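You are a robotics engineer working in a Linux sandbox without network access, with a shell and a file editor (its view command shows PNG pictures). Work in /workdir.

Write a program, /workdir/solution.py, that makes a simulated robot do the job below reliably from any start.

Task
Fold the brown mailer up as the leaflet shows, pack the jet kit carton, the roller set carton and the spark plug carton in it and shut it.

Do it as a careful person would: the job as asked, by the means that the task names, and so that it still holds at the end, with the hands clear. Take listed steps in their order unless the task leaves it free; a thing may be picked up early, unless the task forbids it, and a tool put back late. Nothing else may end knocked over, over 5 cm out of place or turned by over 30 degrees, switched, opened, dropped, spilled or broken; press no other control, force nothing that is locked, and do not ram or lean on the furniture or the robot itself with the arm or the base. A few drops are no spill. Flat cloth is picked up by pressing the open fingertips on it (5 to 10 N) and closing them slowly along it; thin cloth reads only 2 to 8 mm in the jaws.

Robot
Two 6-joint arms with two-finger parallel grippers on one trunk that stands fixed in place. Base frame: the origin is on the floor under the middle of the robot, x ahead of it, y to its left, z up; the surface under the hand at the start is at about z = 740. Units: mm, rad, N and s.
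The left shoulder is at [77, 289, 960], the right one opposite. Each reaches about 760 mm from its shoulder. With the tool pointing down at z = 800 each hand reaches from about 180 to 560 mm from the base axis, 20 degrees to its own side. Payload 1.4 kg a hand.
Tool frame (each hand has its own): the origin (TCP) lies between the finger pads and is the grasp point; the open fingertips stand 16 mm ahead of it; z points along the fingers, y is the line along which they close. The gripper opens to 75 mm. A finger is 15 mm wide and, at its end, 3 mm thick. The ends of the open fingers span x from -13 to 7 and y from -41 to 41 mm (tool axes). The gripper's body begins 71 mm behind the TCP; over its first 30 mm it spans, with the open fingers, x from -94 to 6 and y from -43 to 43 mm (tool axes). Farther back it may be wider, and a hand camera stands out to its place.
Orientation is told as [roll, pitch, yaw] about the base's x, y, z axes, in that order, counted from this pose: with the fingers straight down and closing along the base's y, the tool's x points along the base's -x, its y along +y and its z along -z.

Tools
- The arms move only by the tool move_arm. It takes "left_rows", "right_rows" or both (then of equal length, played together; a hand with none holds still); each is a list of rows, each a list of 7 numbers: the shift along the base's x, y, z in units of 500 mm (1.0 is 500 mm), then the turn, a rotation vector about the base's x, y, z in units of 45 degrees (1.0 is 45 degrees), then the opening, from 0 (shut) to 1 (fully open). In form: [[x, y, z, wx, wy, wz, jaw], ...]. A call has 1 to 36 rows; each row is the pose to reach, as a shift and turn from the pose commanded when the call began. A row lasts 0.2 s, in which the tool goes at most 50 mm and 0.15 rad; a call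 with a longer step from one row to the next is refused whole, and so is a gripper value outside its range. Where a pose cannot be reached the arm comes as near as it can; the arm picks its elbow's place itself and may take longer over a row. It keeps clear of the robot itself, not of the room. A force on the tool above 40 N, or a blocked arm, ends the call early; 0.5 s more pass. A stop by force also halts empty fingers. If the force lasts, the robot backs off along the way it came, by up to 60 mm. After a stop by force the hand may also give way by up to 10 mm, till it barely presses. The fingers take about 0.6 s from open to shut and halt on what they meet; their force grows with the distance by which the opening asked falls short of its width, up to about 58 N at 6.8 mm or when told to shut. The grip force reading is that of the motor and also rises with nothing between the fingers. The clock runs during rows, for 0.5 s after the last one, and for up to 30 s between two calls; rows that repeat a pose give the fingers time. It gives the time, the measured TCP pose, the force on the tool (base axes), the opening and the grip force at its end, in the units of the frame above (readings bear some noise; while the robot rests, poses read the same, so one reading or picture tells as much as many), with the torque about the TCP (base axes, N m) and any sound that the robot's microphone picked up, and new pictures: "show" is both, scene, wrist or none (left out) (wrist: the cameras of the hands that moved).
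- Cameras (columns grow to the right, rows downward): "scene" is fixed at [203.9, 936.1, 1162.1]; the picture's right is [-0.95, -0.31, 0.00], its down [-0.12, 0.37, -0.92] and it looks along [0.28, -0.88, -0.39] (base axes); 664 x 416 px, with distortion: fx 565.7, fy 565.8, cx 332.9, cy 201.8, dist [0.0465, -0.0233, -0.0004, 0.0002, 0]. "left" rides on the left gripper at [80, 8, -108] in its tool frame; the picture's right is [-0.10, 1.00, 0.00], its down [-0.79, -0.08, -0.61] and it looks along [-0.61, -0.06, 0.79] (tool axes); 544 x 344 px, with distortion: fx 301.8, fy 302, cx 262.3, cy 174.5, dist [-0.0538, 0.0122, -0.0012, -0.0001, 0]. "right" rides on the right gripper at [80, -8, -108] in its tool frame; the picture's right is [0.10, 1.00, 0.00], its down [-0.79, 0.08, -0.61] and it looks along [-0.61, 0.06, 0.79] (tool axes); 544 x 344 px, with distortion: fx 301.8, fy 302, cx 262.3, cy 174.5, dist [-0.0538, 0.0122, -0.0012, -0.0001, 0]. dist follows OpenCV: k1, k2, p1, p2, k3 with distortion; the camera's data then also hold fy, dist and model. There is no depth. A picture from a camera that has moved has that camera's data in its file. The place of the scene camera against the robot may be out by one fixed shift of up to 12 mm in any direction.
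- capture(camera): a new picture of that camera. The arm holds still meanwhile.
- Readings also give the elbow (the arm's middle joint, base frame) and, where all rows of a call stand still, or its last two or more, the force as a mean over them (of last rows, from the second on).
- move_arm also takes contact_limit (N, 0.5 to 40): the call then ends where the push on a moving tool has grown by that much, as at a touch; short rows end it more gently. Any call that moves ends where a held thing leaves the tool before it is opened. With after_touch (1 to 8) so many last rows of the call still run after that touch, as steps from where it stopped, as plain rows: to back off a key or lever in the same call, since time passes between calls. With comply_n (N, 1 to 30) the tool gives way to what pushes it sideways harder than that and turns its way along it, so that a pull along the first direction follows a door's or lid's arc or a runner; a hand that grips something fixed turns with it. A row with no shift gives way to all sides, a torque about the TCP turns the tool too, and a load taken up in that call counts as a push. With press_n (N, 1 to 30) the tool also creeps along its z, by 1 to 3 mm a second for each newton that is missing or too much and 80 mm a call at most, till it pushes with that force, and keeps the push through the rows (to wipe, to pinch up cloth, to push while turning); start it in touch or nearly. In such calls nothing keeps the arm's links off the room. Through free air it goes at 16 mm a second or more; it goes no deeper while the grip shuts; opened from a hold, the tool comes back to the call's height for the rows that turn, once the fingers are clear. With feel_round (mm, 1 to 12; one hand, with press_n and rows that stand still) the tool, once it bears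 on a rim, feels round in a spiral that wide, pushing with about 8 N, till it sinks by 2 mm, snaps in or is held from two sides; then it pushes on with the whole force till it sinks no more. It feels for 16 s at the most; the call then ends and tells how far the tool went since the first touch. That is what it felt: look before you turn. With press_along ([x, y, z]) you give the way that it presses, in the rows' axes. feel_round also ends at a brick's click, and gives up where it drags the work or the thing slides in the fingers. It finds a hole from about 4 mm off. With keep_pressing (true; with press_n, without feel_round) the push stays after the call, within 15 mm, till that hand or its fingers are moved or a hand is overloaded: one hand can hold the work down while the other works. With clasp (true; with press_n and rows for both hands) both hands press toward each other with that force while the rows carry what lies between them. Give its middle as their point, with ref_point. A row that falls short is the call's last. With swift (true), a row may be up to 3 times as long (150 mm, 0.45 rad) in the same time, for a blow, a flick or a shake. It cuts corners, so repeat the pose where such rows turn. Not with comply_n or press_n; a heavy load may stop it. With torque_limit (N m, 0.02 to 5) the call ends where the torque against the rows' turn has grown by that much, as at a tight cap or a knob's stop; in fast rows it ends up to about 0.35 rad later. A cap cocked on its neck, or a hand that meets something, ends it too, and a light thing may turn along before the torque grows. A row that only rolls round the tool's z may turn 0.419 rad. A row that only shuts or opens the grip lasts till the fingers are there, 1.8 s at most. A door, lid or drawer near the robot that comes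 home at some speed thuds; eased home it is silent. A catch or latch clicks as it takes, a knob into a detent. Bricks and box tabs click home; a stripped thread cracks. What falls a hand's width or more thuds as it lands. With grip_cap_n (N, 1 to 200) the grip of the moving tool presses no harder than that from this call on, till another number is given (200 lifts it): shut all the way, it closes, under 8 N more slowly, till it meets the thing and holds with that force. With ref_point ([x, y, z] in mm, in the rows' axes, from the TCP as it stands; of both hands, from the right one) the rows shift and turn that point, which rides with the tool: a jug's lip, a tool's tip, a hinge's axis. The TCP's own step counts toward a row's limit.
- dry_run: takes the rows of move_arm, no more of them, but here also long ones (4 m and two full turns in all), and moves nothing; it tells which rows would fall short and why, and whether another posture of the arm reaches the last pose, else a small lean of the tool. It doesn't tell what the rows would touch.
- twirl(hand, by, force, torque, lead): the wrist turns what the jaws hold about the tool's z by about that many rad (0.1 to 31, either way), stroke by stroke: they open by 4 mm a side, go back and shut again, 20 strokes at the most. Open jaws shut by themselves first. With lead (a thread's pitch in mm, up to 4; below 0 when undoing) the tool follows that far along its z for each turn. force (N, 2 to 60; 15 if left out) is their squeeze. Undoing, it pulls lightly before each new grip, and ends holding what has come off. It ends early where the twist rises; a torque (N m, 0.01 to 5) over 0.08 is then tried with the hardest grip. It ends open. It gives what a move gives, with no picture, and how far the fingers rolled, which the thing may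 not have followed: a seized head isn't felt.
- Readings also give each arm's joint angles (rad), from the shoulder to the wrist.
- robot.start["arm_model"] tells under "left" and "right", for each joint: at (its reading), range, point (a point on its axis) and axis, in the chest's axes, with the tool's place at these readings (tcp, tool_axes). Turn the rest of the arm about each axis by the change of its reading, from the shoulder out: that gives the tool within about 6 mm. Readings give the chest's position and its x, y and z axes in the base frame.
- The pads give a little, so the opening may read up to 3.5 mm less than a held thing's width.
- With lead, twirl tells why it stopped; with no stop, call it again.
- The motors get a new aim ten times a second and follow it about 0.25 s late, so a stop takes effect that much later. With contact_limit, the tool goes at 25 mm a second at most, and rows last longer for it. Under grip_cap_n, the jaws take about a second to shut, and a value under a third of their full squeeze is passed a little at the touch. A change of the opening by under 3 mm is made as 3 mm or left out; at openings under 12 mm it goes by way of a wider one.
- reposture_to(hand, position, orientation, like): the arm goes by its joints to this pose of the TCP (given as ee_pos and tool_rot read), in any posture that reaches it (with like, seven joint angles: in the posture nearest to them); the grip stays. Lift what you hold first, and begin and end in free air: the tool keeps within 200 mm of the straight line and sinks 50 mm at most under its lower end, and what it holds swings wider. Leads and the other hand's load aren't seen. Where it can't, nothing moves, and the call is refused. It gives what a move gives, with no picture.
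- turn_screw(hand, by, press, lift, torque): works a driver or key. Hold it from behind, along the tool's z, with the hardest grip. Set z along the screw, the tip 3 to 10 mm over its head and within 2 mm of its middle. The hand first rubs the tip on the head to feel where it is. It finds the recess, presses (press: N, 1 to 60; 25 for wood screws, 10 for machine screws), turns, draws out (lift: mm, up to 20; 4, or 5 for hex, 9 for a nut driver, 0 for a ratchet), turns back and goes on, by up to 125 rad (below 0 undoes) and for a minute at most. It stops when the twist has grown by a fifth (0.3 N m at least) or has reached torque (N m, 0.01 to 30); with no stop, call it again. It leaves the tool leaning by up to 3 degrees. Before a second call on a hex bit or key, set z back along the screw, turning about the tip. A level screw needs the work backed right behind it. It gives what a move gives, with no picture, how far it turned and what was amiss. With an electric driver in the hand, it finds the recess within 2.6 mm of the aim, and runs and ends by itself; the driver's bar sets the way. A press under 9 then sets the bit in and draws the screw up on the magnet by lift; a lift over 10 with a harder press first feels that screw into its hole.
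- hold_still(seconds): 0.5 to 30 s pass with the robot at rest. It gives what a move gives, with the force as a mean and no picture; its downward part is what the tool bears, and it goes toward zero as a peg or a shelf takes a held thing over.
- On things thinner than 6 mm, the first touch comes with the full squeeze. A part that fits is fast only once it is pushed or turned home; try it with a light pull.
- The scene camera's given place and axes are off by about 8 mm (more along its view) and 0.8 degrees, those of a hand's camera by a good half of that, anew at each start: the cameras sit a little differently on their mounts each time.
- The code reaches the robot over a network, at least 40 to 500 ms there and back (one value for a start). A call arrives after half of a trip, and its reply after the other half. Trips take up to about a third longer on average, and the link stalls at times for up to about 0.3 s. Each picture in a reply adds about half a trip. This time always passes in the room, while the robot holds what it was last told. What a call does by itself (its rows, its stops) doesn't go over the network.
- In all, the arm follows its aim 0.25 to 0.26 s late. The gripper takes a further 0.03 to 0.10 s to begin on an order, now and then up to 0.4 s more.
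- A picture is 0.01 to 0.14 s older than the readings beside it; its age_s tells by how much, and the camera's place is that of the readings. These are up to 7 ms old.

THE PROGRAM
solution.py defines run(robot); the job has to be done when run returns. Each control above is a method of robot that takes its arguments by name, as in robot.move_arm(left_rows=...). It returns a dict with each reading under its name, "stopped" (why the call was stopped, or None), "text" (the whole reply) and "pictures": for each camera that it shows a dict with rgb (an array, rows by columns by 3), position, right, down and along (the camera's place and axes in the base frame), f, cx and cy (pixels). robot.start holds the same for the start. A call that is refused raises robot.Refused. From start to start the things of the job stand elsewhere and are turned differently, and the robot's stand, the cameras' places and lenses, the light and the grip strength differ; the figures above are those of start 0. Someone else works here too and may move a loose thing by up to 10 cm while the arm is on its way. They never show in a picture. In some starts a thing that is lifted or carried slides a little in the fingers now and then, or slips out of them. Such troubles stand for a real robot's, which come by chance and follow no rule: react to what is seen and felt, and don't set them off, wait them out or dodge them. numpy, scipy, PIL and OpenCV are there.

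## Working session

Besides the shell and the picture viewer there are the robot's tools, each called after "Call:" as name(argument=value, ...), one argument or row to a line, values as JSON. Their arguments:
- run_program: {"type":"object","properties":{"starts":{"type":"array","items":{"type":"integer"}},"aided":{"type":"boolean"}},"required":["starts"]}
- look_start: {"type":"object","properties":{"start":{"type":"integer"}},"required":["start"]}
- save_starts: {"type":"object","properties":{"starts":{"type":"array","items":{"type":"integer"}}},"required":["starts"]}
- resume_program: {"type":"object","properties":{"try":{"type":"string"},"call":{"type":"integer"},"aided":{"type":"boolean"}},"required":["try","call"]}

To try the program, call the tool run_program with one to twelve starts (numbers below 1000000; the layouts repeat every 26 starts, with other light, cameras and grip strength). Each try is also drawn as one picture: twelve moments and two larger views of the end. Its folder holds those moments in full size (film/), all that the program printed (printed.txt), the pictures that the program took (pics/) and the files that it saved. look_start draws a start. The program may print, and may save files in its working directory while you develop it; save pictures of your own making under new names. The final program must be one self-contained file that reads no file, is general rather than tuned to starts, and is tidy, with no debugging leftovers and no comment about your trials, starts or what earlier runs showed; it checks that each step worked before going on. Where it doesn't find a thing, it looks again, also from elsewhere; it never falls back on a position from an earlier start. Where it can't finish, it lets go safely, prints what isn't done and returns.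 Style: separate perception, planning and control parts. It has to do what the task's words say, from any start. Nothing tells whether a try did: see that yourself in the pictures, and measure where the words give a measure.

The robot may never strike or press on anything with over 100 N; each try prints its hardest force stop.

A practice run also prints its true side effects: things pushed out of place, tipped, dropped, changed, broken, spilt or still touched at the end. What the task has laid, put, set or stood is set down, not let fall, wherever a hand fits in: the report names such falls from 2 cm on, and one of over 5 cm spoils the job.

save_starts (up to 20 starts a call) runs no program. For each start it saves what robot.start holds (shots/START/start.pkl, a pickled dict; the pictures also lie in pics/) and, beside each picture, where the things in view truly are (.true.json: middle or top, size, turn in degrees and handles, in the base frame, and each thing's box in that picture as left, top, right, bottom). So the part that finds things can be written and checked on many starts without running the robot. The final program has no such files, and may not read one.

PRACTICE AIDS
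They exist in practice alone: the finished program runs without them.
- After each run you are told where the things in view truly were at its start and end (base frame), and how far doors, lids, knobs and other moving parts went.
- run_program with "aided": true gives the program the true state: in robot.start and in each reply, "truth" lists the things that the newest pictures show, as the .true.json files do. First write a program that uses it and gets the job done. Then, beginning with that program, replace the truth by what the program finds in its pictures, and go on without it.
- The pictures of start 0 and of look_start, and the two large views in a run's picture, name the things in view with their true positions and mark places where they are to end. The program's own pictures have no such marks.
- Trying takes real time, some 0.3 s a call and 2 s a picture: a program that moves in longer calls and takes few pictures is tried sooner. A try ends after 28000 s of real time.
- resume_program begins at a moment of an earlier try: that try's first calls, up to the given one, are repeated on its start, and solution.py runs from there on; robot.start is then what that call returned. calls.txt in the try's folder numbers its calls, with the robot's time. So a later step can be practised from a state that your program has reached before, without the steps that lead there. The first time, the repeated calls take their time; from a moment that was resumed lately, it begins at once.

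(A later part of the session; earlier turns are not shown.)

```bash
cd /workdir && ls && wc -l src/*.py
```

```text
__pycache__
build.py
cal.py
det.py
dev.py
ed.py
ev.py
film.py
g1.py
g2.py
g3.py
g4.py
geo.py
harness.py
jumps.py
main.py
mock.py
mockall.sh
mv.py
ov.py
ov.sh
pics
pk.py
plot.py
runs
shots
solution.py
src
start0
steps.py
t1.py
t10.py
t11.py
t12.py
t13.py
t14.py
t15.py
t16.py
t17.py
t18.py
t19.py
t2.py
t3.py
t4.py
t5.py
t6.py
t7.py
t8.py
t9.py
tab.py
tmp
tools.py
vis.py
vw.py
x.py
   114 src/10_head.py
   198 src/20_arm.py
   100 src/25_things.py
   214 src/30_view.py
   163 src/35_table.py
   210 src/40_fit.py
   223 src/50_plan.py
   243 src/60_control.py
   171 src/70_look.py
   334 src/80_walls.py
   255 src/85_pack.py
   162 src/90_job.py
  2387 total
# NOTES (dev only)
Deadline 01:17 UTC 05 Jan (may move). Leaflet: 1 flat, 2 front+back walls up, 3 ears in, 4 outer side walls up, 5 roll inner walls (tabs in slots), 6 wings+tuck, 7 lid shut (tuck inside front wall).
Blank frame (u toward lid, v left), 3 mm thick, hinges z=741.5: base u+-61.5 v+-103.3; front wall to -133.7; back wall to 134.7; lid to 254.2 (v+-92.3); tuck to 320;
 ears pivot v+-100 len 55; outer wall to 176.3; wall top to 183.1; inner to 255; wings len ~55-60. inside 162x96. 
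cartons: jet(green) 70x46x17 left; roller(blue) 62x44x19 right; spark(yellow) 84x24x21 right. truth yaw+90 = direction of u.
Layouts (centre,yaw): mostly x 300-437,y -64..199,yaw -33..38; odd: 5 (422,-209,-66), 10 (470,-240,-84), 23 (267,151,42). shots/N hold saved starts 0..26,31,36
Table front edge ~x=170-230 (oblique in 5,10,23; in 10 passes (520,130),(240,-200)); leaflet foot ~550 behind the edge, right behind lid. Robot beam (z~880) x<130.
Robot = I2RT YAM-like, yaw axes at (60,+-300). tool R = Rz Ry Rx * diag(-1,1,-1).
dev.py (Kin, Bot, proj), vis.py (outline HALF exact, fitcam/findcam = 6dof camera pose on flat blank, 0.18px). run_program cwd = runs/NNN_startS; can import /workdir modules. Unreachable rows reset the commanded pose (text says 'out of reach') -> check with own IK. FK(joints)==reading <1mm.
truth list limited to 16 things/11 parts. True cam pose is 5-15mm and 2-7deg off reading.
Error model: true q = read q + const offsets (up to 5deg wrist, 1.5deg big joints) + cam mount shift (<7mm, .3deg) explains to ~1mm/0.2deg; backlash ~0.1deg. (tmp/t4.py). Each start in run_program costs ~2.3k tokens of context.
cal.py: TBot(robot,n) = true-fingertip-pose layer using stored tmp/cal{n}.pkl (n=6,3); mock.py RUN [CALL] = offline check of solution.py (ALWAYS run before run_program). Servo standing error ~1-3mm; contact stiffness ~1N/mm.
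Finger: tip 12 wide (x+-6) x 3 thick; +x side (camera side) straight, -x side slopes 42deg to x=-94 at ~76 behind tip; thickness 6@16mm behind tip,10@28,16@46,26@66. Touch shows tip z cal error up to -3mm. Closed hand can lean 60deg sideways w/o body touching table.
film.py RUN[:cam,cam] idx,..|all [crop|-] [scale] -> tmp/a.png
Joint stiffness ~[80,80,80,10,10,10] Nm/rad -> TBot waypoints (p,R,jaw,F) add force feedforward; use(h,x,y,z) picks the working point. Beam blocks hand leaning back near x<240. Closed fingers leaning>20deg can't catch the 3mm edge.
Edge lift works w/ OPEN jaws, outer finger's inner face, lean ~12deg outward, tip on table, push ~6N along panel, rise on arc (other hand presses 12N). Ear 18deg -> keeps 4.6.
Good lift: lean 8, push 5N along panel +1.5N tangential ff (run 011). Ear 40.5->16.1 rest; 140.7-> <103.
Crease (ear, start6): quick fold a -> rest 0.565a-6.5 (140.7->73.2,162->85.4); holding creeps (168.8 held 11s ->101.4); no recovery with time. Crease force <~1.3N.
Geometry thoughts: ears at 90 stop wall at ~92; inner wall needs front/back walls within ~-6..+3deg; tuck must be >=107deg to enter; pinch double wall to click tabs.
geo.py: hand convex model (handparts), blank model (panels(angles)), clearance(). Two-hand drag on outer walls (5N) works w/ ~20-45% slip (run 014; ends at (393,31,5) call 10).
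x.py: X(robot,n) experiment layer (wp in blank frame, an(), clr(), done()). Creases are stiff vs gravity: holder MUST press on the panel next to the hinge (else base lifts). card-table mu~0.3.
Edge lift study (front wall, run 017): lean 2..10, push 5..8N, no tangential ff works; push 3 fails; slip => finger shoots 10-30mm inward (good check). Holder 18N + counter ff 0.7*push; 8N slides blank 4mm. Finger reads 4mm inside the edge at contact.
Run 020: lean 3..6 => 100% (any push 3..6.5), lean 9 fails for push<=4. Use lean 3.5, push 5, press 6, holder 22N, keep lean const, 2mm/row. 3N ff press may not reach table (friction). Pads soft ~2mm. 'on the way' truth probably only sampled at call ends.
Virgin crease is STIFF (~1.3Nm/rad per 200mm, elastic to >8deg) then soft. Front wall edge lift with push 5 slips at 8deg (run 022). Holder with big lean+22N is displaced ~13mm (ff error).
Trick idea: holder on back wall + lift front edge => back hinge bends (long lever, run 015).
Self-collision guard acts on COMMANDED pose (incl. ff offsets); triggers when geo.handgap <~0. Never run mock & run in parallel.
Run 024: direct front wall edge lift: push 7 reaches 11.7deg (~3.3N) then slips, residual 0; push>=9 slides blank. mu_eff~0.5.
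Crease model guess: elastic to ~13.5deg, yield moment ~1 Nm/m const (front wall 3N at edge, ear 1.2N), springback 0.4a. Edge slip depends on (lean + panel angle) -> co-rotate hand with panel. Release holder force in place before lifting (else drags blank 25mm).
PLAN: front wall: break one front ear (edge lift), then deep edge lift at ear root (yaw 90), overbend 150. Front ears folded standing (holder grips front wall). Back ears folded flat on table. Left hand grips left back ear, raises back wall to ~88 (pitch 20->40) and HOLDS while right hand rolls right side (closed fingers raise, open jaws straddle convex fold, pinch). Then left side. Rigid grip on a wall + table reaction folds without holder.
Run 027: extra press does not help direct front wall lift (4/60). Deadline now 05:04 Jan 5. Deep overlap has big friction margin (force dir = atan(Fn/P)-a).
Run 029: single-finger holder has no torsion capacity: push must point AT the holder, else blank turns. Real push = nominal - ~2.5N joint friction. mock.py now takes real call numbers.
```

```bash
cd /workdir && cat src/10_head.py src/20_arm.py src/60_control.py
```

```text
"""Folds a flat mailer, packs three cartons into it and shuts it.

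Parts: models (arms, hands, mailer, cartons), perception, planning, control, skills, and the job.
Units are mm, N and degrees; joint angles are in rad.  The mailer's frame has its origin on the table
under the middle of the base, u toward the lid, v to the left and z up.
"""
import copy
import re
from collections import namedtuple
from contextlib import contextmanager, suppress
from functools import partial
from itertools import product

import cv2
import numpy as np
from scipy.optimize import least_squares
from scipy.spatial import ConvexHull
from scipy.spatial.distance import cdist
from scipy.spatial.transform import Rotation

cv2.setNumThreads(1)

TABLE = 740.0
HANDS = ("left", "right")
CAMERAS = (*HANDS, "scene")
SIGN = {"left": 1, "right": -1}
OTHER = {"left": "right", "right": "left"}
UP = np.array([0.0, 0.0, 1.0])
DOWNWARD = np.diag([-1.0, 1.0, -1.0])
FULL_GAP = 75.0
FINGERTIP = np.array([0.0, 0.0, 16.0])


class Trouble(Exception):
    """A step did not work."""


# ======================================================================================================
# Geometry
# ======================================================================================================

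def sind(angle):
    return np.sin(np.radians(angle))


def cosd(angle):
    return np.cos(np.radians(angle))


def vec(*values):
    return np.array(values, float)


def unit(v):
    return v / np.maximum(np.linalg.norm(v, axis=-1, keepdims=True), 1e-9)


def wrap(angle, period=360.0):
    return (angle + period / 2) % period - period / 2


def rot(rotation_vector):
    return cv2.Rodrigues(np.array(rotation_vector, float))[0]


def rotvec(matrix):
    return Rotation.from_matrix(matrix).as_rotvec()


def rot_x(angle):
    return rot([np.radians(angle), 0, 0])


def rot_y(angle):
    return rot([0, np.radians(angle), 0])


def rot_z(angle):
    return rot([0, 0, np.radians(angle)])


def hand_axes(yaw, lean_u=0.0, lean_v=0.0):
    """Tool axes of a downward hand, turned by yaw, whose wrist leans toward +u and +v."""
    return rot(np.radians([-lean_v, lean_u, 0])) @ rot_z(yaw) @ DOWNWARD


def place(pose, points):
    """Base-frame positions of points given in a frame (x, y, yaw) on the table."""
    return np.asarray(points, float) @ rot_z(pose[2]).T + vec(pose[0], pose[1], TABLE)


def unplace(pose, points):
    return (np.asarray(points, float) - vec(pose[0], pose[1], TABLE)) @ rot_z(pose[2])


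def at_height(points, z):
    return np.c_[points, np.full(len(points), float(z))]


def border_samples(polygon, spacing, margin=2.0):
    """Points along the sides of a polygon, with their outward normals."""
    following = np.roll(polygon, -1, 0)
    sense = np.sign((polygon[:, 0] * following[:, 1] - polygon[:, 1] * following[:, 0]).sum())
    points, normals = [], []
    for a, b in zip(polygon, following):
        length = np.linalg.norm(b - a)
        if length > 2 * margin + 1:
            along = (b - a) / length
            for s in np.linspace(margin, length - margin, max(2, int(length / spacing))):
                points.append(a + s * along)
                normals.append(sense * vec(along[1], -along[0]))
    return np.array(points), np.array(normals)


# ======================================================================================================
# Models
# ======================================================================================================

TRUNK, TRUNK_LEVEL = vec(161, 431, 36), 826  # half the size of the shoulders' slab with its margin; its height


class Arm:
    """Calibrated kinematics of one arm, in terms of its true joint angles."""

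    JOINTS = [0, 1, 3, 4, 5, 6]
    STIFFNESS = vec(80, 80, 80, 10, 10, 10) * 1000  # N mm / rad
    USUAL_ERRORS = np.r_[np.zeros(6), 0, 0.7, 0.2, 0, 0, 0, 2, 0, -4, 0, -0.9, -0.005, 0.003, 0.135]  # see adjust
    TOLERANCES = np.repeat([5, 0.4, 0.6, 3.5, 2.5, 0.4, 0.003, 0.001, 0.02], [3, 3, 3, 3, 3, 2, 1, 1, 1])
    MARGIN = vec(0.05, 0.05, 0.42, 0.05, 0.05, 0.05), 0.05  # the elbow stays short of straight

    def __init__(self, start, name):
        model = start["arm_model"][name]
        chest, axes = np.array(start["chest position"]), np.array(start["chest axes"])
        self.name = name
        self.home = np.array(model["at"])[self.JOINTS]
        self.range = np.array(model["range"])[self.JOINTS]
        self.points = np.array(model["point"])[self.JOINTS] @ axes + chest
        self.axes = unit(np.array(model["axis"])[self.JOINTS] @ axes)
        self.tcp = np.array(model["tcp"]) @ axes + chest
        self.tool = rot(rotvec((np.array(model["tool_axes"]) @ axes).T))
        self.offset, self.drift, self.drift_limit, self.sag = np.zeros(6), np.zeros(3), 0.0, 0.0
        position, tool = self.read_pose(start)
        eye, eye_axes = nominal_camera(start["pictures"][name])
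        self.mount = (tool.T @ (eye - position), tool.T @ eye_axes)
        self.nominal = copy.copy(self)
        self.adjust(0.0)

    def adjust(self, deviations):
        """Sets the errors of the camera's mount, the joints, the shoulder's mount and the links, in tolerances."""
        errors = self.USUAL_ERRORS + deviations * self.TOLERANCES
        camera_shift, camera_turn, offset, shift, lean, (stretch, sag, limit) = np.split(errors, [3, 6, 12, 15, 17])
        nominal, lean = self.nominal, rot(np.radians([*lean, 0]))
        self.mount = (nominal.mount[0] + camera_shift, rot(np.radians(camera_turn)) @ nominal.mount[1])
        self.offset, self.sag = np.radians(offset), np.radians(sag)
        ahead = self.home * [0, 1, 1, 1, 1, 0]
        self.drift = nominal.forward(ahead)[0] - nominal.forward(ahead + self.offset)[0] + shift
        self.drift_limit = limit
        self.points = nominal.points[0] + (1 + stretch) * (nominal.points - nominal.points[0]) @ lean.T
        self.axes, self.tool = nominal.axes @ lean.T, lean @ nominal.tool
        self.tcp = self.points[5] + lean @ (nominal.tcp - nominal.points[5])

    def error(self, read):
        """What the true joint angles have over their readings.

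        The readings tell the fingertips' place far better than their turn: on top of fixed offsets the
        joints drift, within a limit, so as to undo the shift that those offsets would cause."""
        position, _, points, axes = self.nominal.chain(read)
        jacobian = np.vstack([np.cross(axes, position - points).T, 200 * axes.T])
        drift = np.linalg.solve(jacobian.T @ jacobian + np.eye(6), jacobian[:3].T @ self.drift)
        return self.offset + drift * min(1, self.drift_limit / (np.abs(drift).max() + 1e-9))

    def readings(self, q):
        """The joint angles that are read when the joints are truly at q."""
        read = q - self.offset
        for _ in range(3):
            read = q - self.error(read)
        return np.clip(read, self.range[:, 0] + 0.02, self.range[:, 1] - 0.02)

    def read_pose(self, reading):
        turn = Rotation.from_euler("xyz", reading[self.name + "_tool_rot"]).as_matrix()
        return np.array(reading[self.name + "_ee_pos"], float), turn @ DOWNWARD

    def joints(self, reading):
        read = np.array(reading[self.name + "_joint angles"])[self.JOINTS]
        return read + self.error(read)

    def limits(self):
        low, high = self.range.T + np.sort([self.offset, np.zeros(6)], 0)[::-1]
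        return low + self.MARGIN[0], high - self.MARGIN[1]

    def chain(self, q):
        """TCP, tool axes, joint points and joint axes."""
        turn, shift = np.eye(3), np.zeros(3)
        points, axes = np.zeros((6, 3)), np.zeros((6, 3))
        for i in range(6):
            points[i], axes[i] = turn @ self.points[i] + shift, turn @ self.axes[i]
            turn = turn @ rot(self.axes[i] * (q[i] - self.home[i]))
            shift = points[i] - turn @ self.points[i]
        hand = turn @ self.tcp + shift - points[4]
        droop = rot(self.sag * vec(-hand[1], hand[0], 0))
        return points[4] + droop @ hand, droop @ turn @ self.tool, points, axes

    def forward(self, q):
        return self.chain(q)[:2]

    def camera(self, q):
        position, tool = self.forward(q)
        return position + tool @ self.mount[0], tool @ self.mount[1]

    def inverse(self, target, target_axes, point, q):
        """Joints that put a tool point on the target, and the miss in mm plus degrees.

        The orientation gives way at the joints' limits, and the hand leans away where the trunk is near."""
        away = unit((target - np.clip(target, 25 - TRUNK, TRUNK - 25)) * [1, 1, 0])
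        lean = 0.0
        for _ in range(5):
            q, miss = self.descend(target, rot(np.cross(UP, away) * np.radians(lean)) @ target_axes, point, q)
            lack = 5 - self.trunk_clearance(q)
            if lack < 0.5 or lean == 22:
                break
            lean = min(lean + lack / 2, 22)
        return q, miss + lean + 3 * max(lack - 0.5, 0)

    def descend(self, target, target_axes, point, q):
        low, high = self.limits()
        q = np.clip(q, low, high)
        weight = 25.0
        for _ in range(40):
            position, tool, points, axes = self.chain(q)
            position = position + tool @ point
            error = np.r_[target - position, weight * rotvec(target_axes @ tool.T)]
            jacobian = np.vstack([np.cross(axes, position - points).T, weight * axes.T])
            for _ in range(4):
                step = np.linalg.solve(jacobian.T @ jacobian + 10 * np.eye(6), jacobian.T @ error)
                stuck = ((q <= low) & (step < 0)) | ((q >= high) & (step > 0))
                if not stuck.any():
                    break
                jacobian[:, stuck] = 0
            if np.abs(step).max() < 2e-4:
                break
            q = np.clip(q + step * min(1, 0.3 / np.abs(step).max()), low, high)
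        return q, np.linalg.norm(error[:3]) + np.degrees(np.linalg.norm(error[3:]) / weight)

    def posture(self, target, target_axes, point):
        """Like inverse, from whichever roll of the wrist serves best."""
        reach = target - self.points[0]
        seed = self.home.copy()
        seed[0] += self.axes[0][2] * (np.arctan2(reach[1], reach[0])
                                      - np.arctan2(*(self.tcp - self.points[0])[1::-1]))
        best = None
        for roll in (0.0, 1.6, -1.6):
            found = self.inverse(target, target_axes, point, np.r_[seed[:5], roll])
            if best is None or found[1] < best[1]:
                best = found
            if best[1] < 0.5:
                break
        return best

    def spheres(self, q):
        """Centres and radii of spheres that cover the hand, its camera, the wrist and the forearm."""
        position, tool, points, _ = self.chain(q)
        hand = np.array([(0, 0, 0, 42), (-35, 0, -40, 55), (-20, 0, -85, 55), (-70, 0, -85, 55),
                         (-44, 0, -135, 45), (-44, 0, -190, 45), (35, 0, -122, 22), (87, 0, -120, 28)], float)
        centres = np.vstack([hand[:, :3] @ tool.T + position, points[4], np.linspace(points[3], points[2], 6)])
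        return centres, np.r_[hand[:, 3], 50, 42, 42, 42, 50, 75, 105]

    def trunk_clearance(self, q):
        """How far the hand is from where the robot would halt it to spare its trunk or upper arm."""
        position, tool, points, _ = self.nominal.chain(q - self.error(q - self.offset))
        centres = GUARDED[:, :3] @ tool.T + position
        beyond = np.abs(centres - TRUNK_LEVEL * UP) - TRUNK
        trunk = np.linalg.norm(np.maximum(beyond, 0), axis=1) + np.minimum(beyond.max(1), 0)
        upper_arm = np.r_[np.linspace(points[1], points[2], 12), [points[0], points[0] - 35 * UP]]
        return (np.minimum(trunk, cdist(centres, upper_arm).min(1) - 47) - GUARDED[:, 3]).min()

    def lowest(self, q):
        centres, radii = self.spheres(q)
        return (centres[:, 2] - radii).min() - TABLE


def arm_clearance(arm, q, other, other_q):
    (a, radii_a), (b, radii_b) = arm.spheres(q), other.spheres(other_q)
    return (np.linalg.norm(a[:, None] - b, axis=2) - radii_a[:, None] - radii_b).min()


def cuboid(xs, ys, zs):
    return np.array([(x, y, z) for x in xs for y in ys for z in zs], float)


WRIST_SHAPE = [cuboid((-78, -10), (-34, 34), (-101, -215)), cuboid((-10, 85), (-12, 12), (-117, -128)),
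               cuboid((72, 102), (-22, 22), (-105, -136))]


def hand_shape(gap):
    """Convex pieces of a hand in its tool frame."""
    sections = [(0, -6, 3), (16, -20, 6), (28, -31, 10), (46, -50, 16), (66, -76, 26), (80, -94, 27)]
    pieces = [cuboid((-94, 6), (-43, 43), (-64, -101))]
    for side in (1, -1):
        cuts = [cuboid((back, 6), (side * gap / 2, side * (gap / 2 + thickness)), [16 - depth])
                for depth, back, thickness in sections]
        pieces += [np.vstack(pair) for pair in zip(cuts, cuts[1:])]
    return pieces


# Points and radii of what the robot keeps off its body: the hand as if fully open, its camera and its wrist.
GUARDED = np.vstack([np.pad(np.unique(np.vstack(hand_shape(FULL_GAP)), axis=0), ((0, 0), (0, 1))),
                     list(product(range(-94, 7, 20), range(-64, 65, 16), [-64], [0])),
                     list(product(range(-94, 7, 20), (-43, -21, 0, 21, 43), [-101], [0])),
                     [(91, 0, -122, 16), (65, 0, -122, 10), (40, 0, -122, 10)],
                     [(-44, 0, z, 27) for z in range(-220, -110, 25)]])


# ======================================================================================================
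# Control
# ======================================================================================================

class Way(namedtuple("Way", "at axes gap push", defaults=[(0.0, 0.0, 0.0)])):
    """A pose of a hand's working point, the gap of its jaws and the force that it is to exert."""

    def shifted(self, *shift):
        return self._replace(at=vec(*shift) + self.at)

    def backed(self, distance):
        return self.shifted(*-distance * self.axes[:, 2])

    def opened(self, gap):
        return self._replace(gap=gap)

    def pushing(self, *force):
        return self._replace(push=vec(*force))

    def relaxed(self):
        return self.pushing(0, 0, 0)


class Hand:
    """What one arm was last told."""

    def __init__(self, arm, reading):
        self.arm = arm
        self.point = FINGERTIP
        self.commanded = arm.read_pose(reading)
        self.aim = arm.joints(reading)
        self.goal = self.way_at(self.aim, min(reading[arm.name + "_opening"], FULL_GAP))
        self.last_row = (self.aim, self.goal.gap)

    def way_at(self, q, gap):
        position, tool = self.arm.forward(q)
        return Way(position + tool @ self.point, tool, gap, np.zeros(3))

    def use(self, point):
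        self.goal = self.goal._replace(at=self.goal.at + self.goal.axes @ (point - self.point))
        self.point = point

    def follow(self, ways, step):
        """Joint aims along straight lines; the soft joints are wound up to give the push."""
        rows = []
        q = self.aim
        for way in ways:
            last, self.goal = self.goal, way
            shift, turn, gain = way.at - last.at, rotvec(way.axes @ last.axes.T), way.push - last.push
            lengths = np.linalg.norm([shift / step, turn / 0.12, gain / 3.0], axis=1)
            count = max(1, int(np.ceil(lengths.max())))
            for share in np.arange(1, count + 1) / count:
                at = last.at + share * shift
                q, self.miss = self.arm.inverse(at, rot(share * turn) @ last.axes, self.point, q)
                _, _, points, axes = self.arm.chain(q)
                windup = np.cross(axes, at - points) @ (last.push + share * gain) / Arm.STIFFNESS
                rows.append((q + windup, way.gap))
        self.aim = q
        return rows

    def swing(self, path, gap):
        """Joint aims along a path of joint angles."""
        self.aim, self.goal = path[-1], self.way_at(path[-1], gap)
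        return [(q, gap) for q in path]

    def resynchronise(self, reading):
        position, tool = self.arm.read_pose(reading)
        astray = (np.linalg.norm(position - self.commanded[0]) > 7
                  or np.linalg.norm(rotvec(tool @ self.commanded[1].T)) > 0.035)
        if astray:
            self.commanded = position, tool
        return astray

    def fall_short(self, reading, distance):
        """Takes the commanded pose back toward the measured one."""
        (position, tool), (told, told_tool) = self.arm.read_pose(reading), self.commanded
        share = min(1.0, (distance + 1) / (np.linalg.norm(position - told) + 1))
        self.commanded = told + share * (position - told), rot(share * rotvec(tool @ told_tool.T)) @ told_tool

    def command(self, row):
        return (*self.arm.nominal.forward(self.arm.readings(row[0])), row[1])


class Motion:
    """Moves the true fingertips of both hands."""

    def __init__(self, robot, world):
        self.robot, self.world = robot, world
        self.reading = robot.start
        self.arms = {name: Arm(robot.start, name) for name in HANDS}
        self.hands = {name: Hand(self.arms[name], robot.start) for name in HANDS}
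        self.sounds = ""
        self.carrying = False

    def joints(self, name):
        return self.arms[name].joints(self.reading)

    def opening(self, name):
        return self.reading[name + "_opening"]

    def where(self, name):
        return self.hands[name].way_at(self.joints(name), self.opening(name))

    def capture(self, camera):
        self.reading = {**self.reading, **self.robot.capture(camera=camera)}
        return self.reading

    def move(self, ways, step=35.0, **options):
        self.play({name: self.hands[name].follow(ways[name], step) for name in ways if ways[name]}, **options)

    def swing(self, joints, gaps=None, **options):
        """Moves through free air, and corrects the commanded pose if the hand shows it to be wrong."""
        for _ in range(2):
            start = np.array([hand.aim for hand in self.hands.values()])
            end = np.array([joints.get(name, q) for name, q in zip(HANDS, start)])
            stops = [start, self.world.route(list(self.arms.values()), start, end), end]
            path = np.concatenate([np.linspace(a, b, 2 + int(np.abs(b - a).max() / 0.09))[1:]
                                   for a, b in zip(stops, stops[1:])])
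            self.play({name: self.hands[name].swing(path[:, HANDS.index(name)], gaps[name] if gaps else FULL_GAP)
                       for name in joints}, **options)
            if not [name for name in joints if self.hands[name].resynchronise(self.reading)]:
                return

    def reach(self, ways, **options):
        self.swing({name: self.arms[name].posture(way.at, way.axes, self.hands[name].point)[0]
                    for name, way in ways.items()}, {name: way.gap for name, way in ways.items()}, **options)

    def lag(self, name):
        return self.hands[name].goal.at - self.where(name).at

    def sweep(self, paths, stride=3, limit=6.0, tolerance=np.inf):
        """Follows paths against a resistance, adding force up to a limit for as long as a fingertip lags."""
        extra = dict.fromkeys(paths, np.zeros(3))
        for i in range(0, max(map(len, paths.values())), stride):
            for skipped in (0, -1, -1):
                self.move({name: [way.pushing(*(extra[name] + way.push)) for way in path[i:i + stride][skipped:]]
                           for name, path in paths.items()}, step=8)
                for name in paths:
                    wanted = extra[name] + 0.15 * self.lag(name)
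                    extra[name] = unit(wanted) * min(limit, np.linalg.norm(wanted))
                lag = max(np.linalg.norm(self.lag(name)) for name in paths)
                if lag < 5:
                    break
            if lag > tolerance:
                raise Trouble("something is in the finger's way")

    def pause(self, seconds):
        self.reading = self.robot.hold_still(seconds=seconds)

    def play(self, plans, **options):
        """Runs joint aims of one or both hands together.

        A call also ends where a fold gives way in the jaws or a row falls a little short.  The robot then
        forgets what it was told, so both hands are told again and the remaining rows follow."""
        queue = [{} for _ in range(max(map(len, plans.values())))]
        for name, rows in plans.items():
            hand = self.hands[name]
            hand.last_row = rows[-1]
            for i, entry in enumerate(queue):
                entry[name] = hand.command(rows[min(i, len(rows) - 1)])
        shortfalls = 0
        for _ in range(60):
            queue = self.subdivide(queue)
            done, short = self.send(queue[:36], options)
            queue = queue[done:]
            stop = self.reading["stopped"]
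            shortfalls += short > 0
            if stop and (self.carrying or "left the tool" not in stop) or short > 40 or shortfalls > 12:
                self.accept_pose()
                raise Trouble(stop or "a pose is out of reach")
            if stop:
                resting = {name: hand.command(hand.last_row) for name, hand in self.hands.items()}
                for name in resting.keys() - plans.keys():
                    self.send(self.subdivide([{name: resting[name]}]), {})
                queue = queue or [{name: resting[name] for name in plans}]
            if not queue:
                return
        raise Trouble("the arms keep stopping")

    def subdivide(self, queue):
        """Splits rows that are longer than the robot allows."""
        rows = []
        last = {name: self.hands[name].commanded for name in queue[0]}
        for row in queue:
            steps = {name: (row[name][0] - last[name][0], rotvec(row[name][1] @ last[name][1].T)) for name in row}
            count = 1 + int(max(max(np.linalg.norm(shift) / 48, np.linalg.norm(turn) / 0.145)
                                for shift, turn in steps.values()))
            for share in np.arange(1, count + 1) / count:
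                rows.append({name: (last[name][0] + share * shift, rot(share * turn) @ last[name][1], row[name][2])
                             for name, (shift, turn) in steps.items()})
            last = row
        return rows

    def send(self, rows, options):
        """One call of the robot; returns how many rows it ran and how far the last fell short."""
        arguments = dict(options)
        for name in rows[0]:
            position, tool = self.hands[name].commanded
            arguments[name + "_rows"] = [
                np.r_[(row[name][0] - position) / 500, rotvec(row[name][1] @ tool.T) / (np.pi / 4),
                      np.clip(row[name][2] / FULL_GAP, 0, 1)].tolist() for row in rows]
        try:
            self.reading = reading = self.robot.move_arm(**arguments)
        except self.robot.Refused as refusal:
            raise Trouble(str(refusal)) from refusal
        self.sounds += str(reading.get("heard") or "")
        shortfalls = {name: (int(row), float(miss)) for name, row, miss in re.findall(
            r"(left|right) hand out of reach.*?\(row (\d+).*?short by ([\d.]+)", reading["text"])}
        ends = [row for row, _ in shortfalls.values()] + re.findall(r"row (\d+)", reading["stopped"] or "")[:1]
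        done = min([len(rows), *map(int, ends)])
        for name, hand in self.hands.items():
            if reading["stopped"]:
                hand.commanded = hand.arm.read_pose(reading)
            elif name in rows[0]:
                hand.commanded = rows[done - 1][name][:2]
                if name in shortfalls:
                    hand.fall_short(reading, shortfalls[name][1])
        return done, max([0.0] + [miss + 0.1 for _, miss in shortfalls.values()])

    def accept_pose(self):
        """Takes the present pose of both hands as their goal."""
        for name, hand in self.hands.items():
            hand.aim = self.joints(name)
            hand.goal = hand.way_at(hand.aim, hand.goal.gap)
            hand.last_row = (hand.aim, hand.goal.gap)

    def withdraw(self):
        """Sets down what is carried, lets go of everything and lifts the hands."""
        self.accept_pose()
        for name, hand in self.hands.items():
            hand.use(FINGERTIP)
            with suppress(Trouble):
                while (hand.goal.gap == 0 and self.opening(name) > 15 and hand.goal.at[2] > TABLE + 8
                       and self.lag(name)[2] > -7):
                    self.move({name: [hand.goal.shifted(0, 0, -6)]})
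                self.move({name: [self.where(name).opened(self.opening(name) + 16)] * 3}, grip_cap_n=200)
        for name, hand in self.hands.items():
            height = hand.goal.at[2] - TABLE
            clear = hand.goal.backed(35 if height < 90 else 70).shifted(0, 0, max(0, 100 - height))
            if height < 100 or self.world.clearances(hand.arm, hand.aim, self.world.obstacles())[2] < 15:
                with suppress(Trouble):
                    self.move({name: [clear]}, 15)
```

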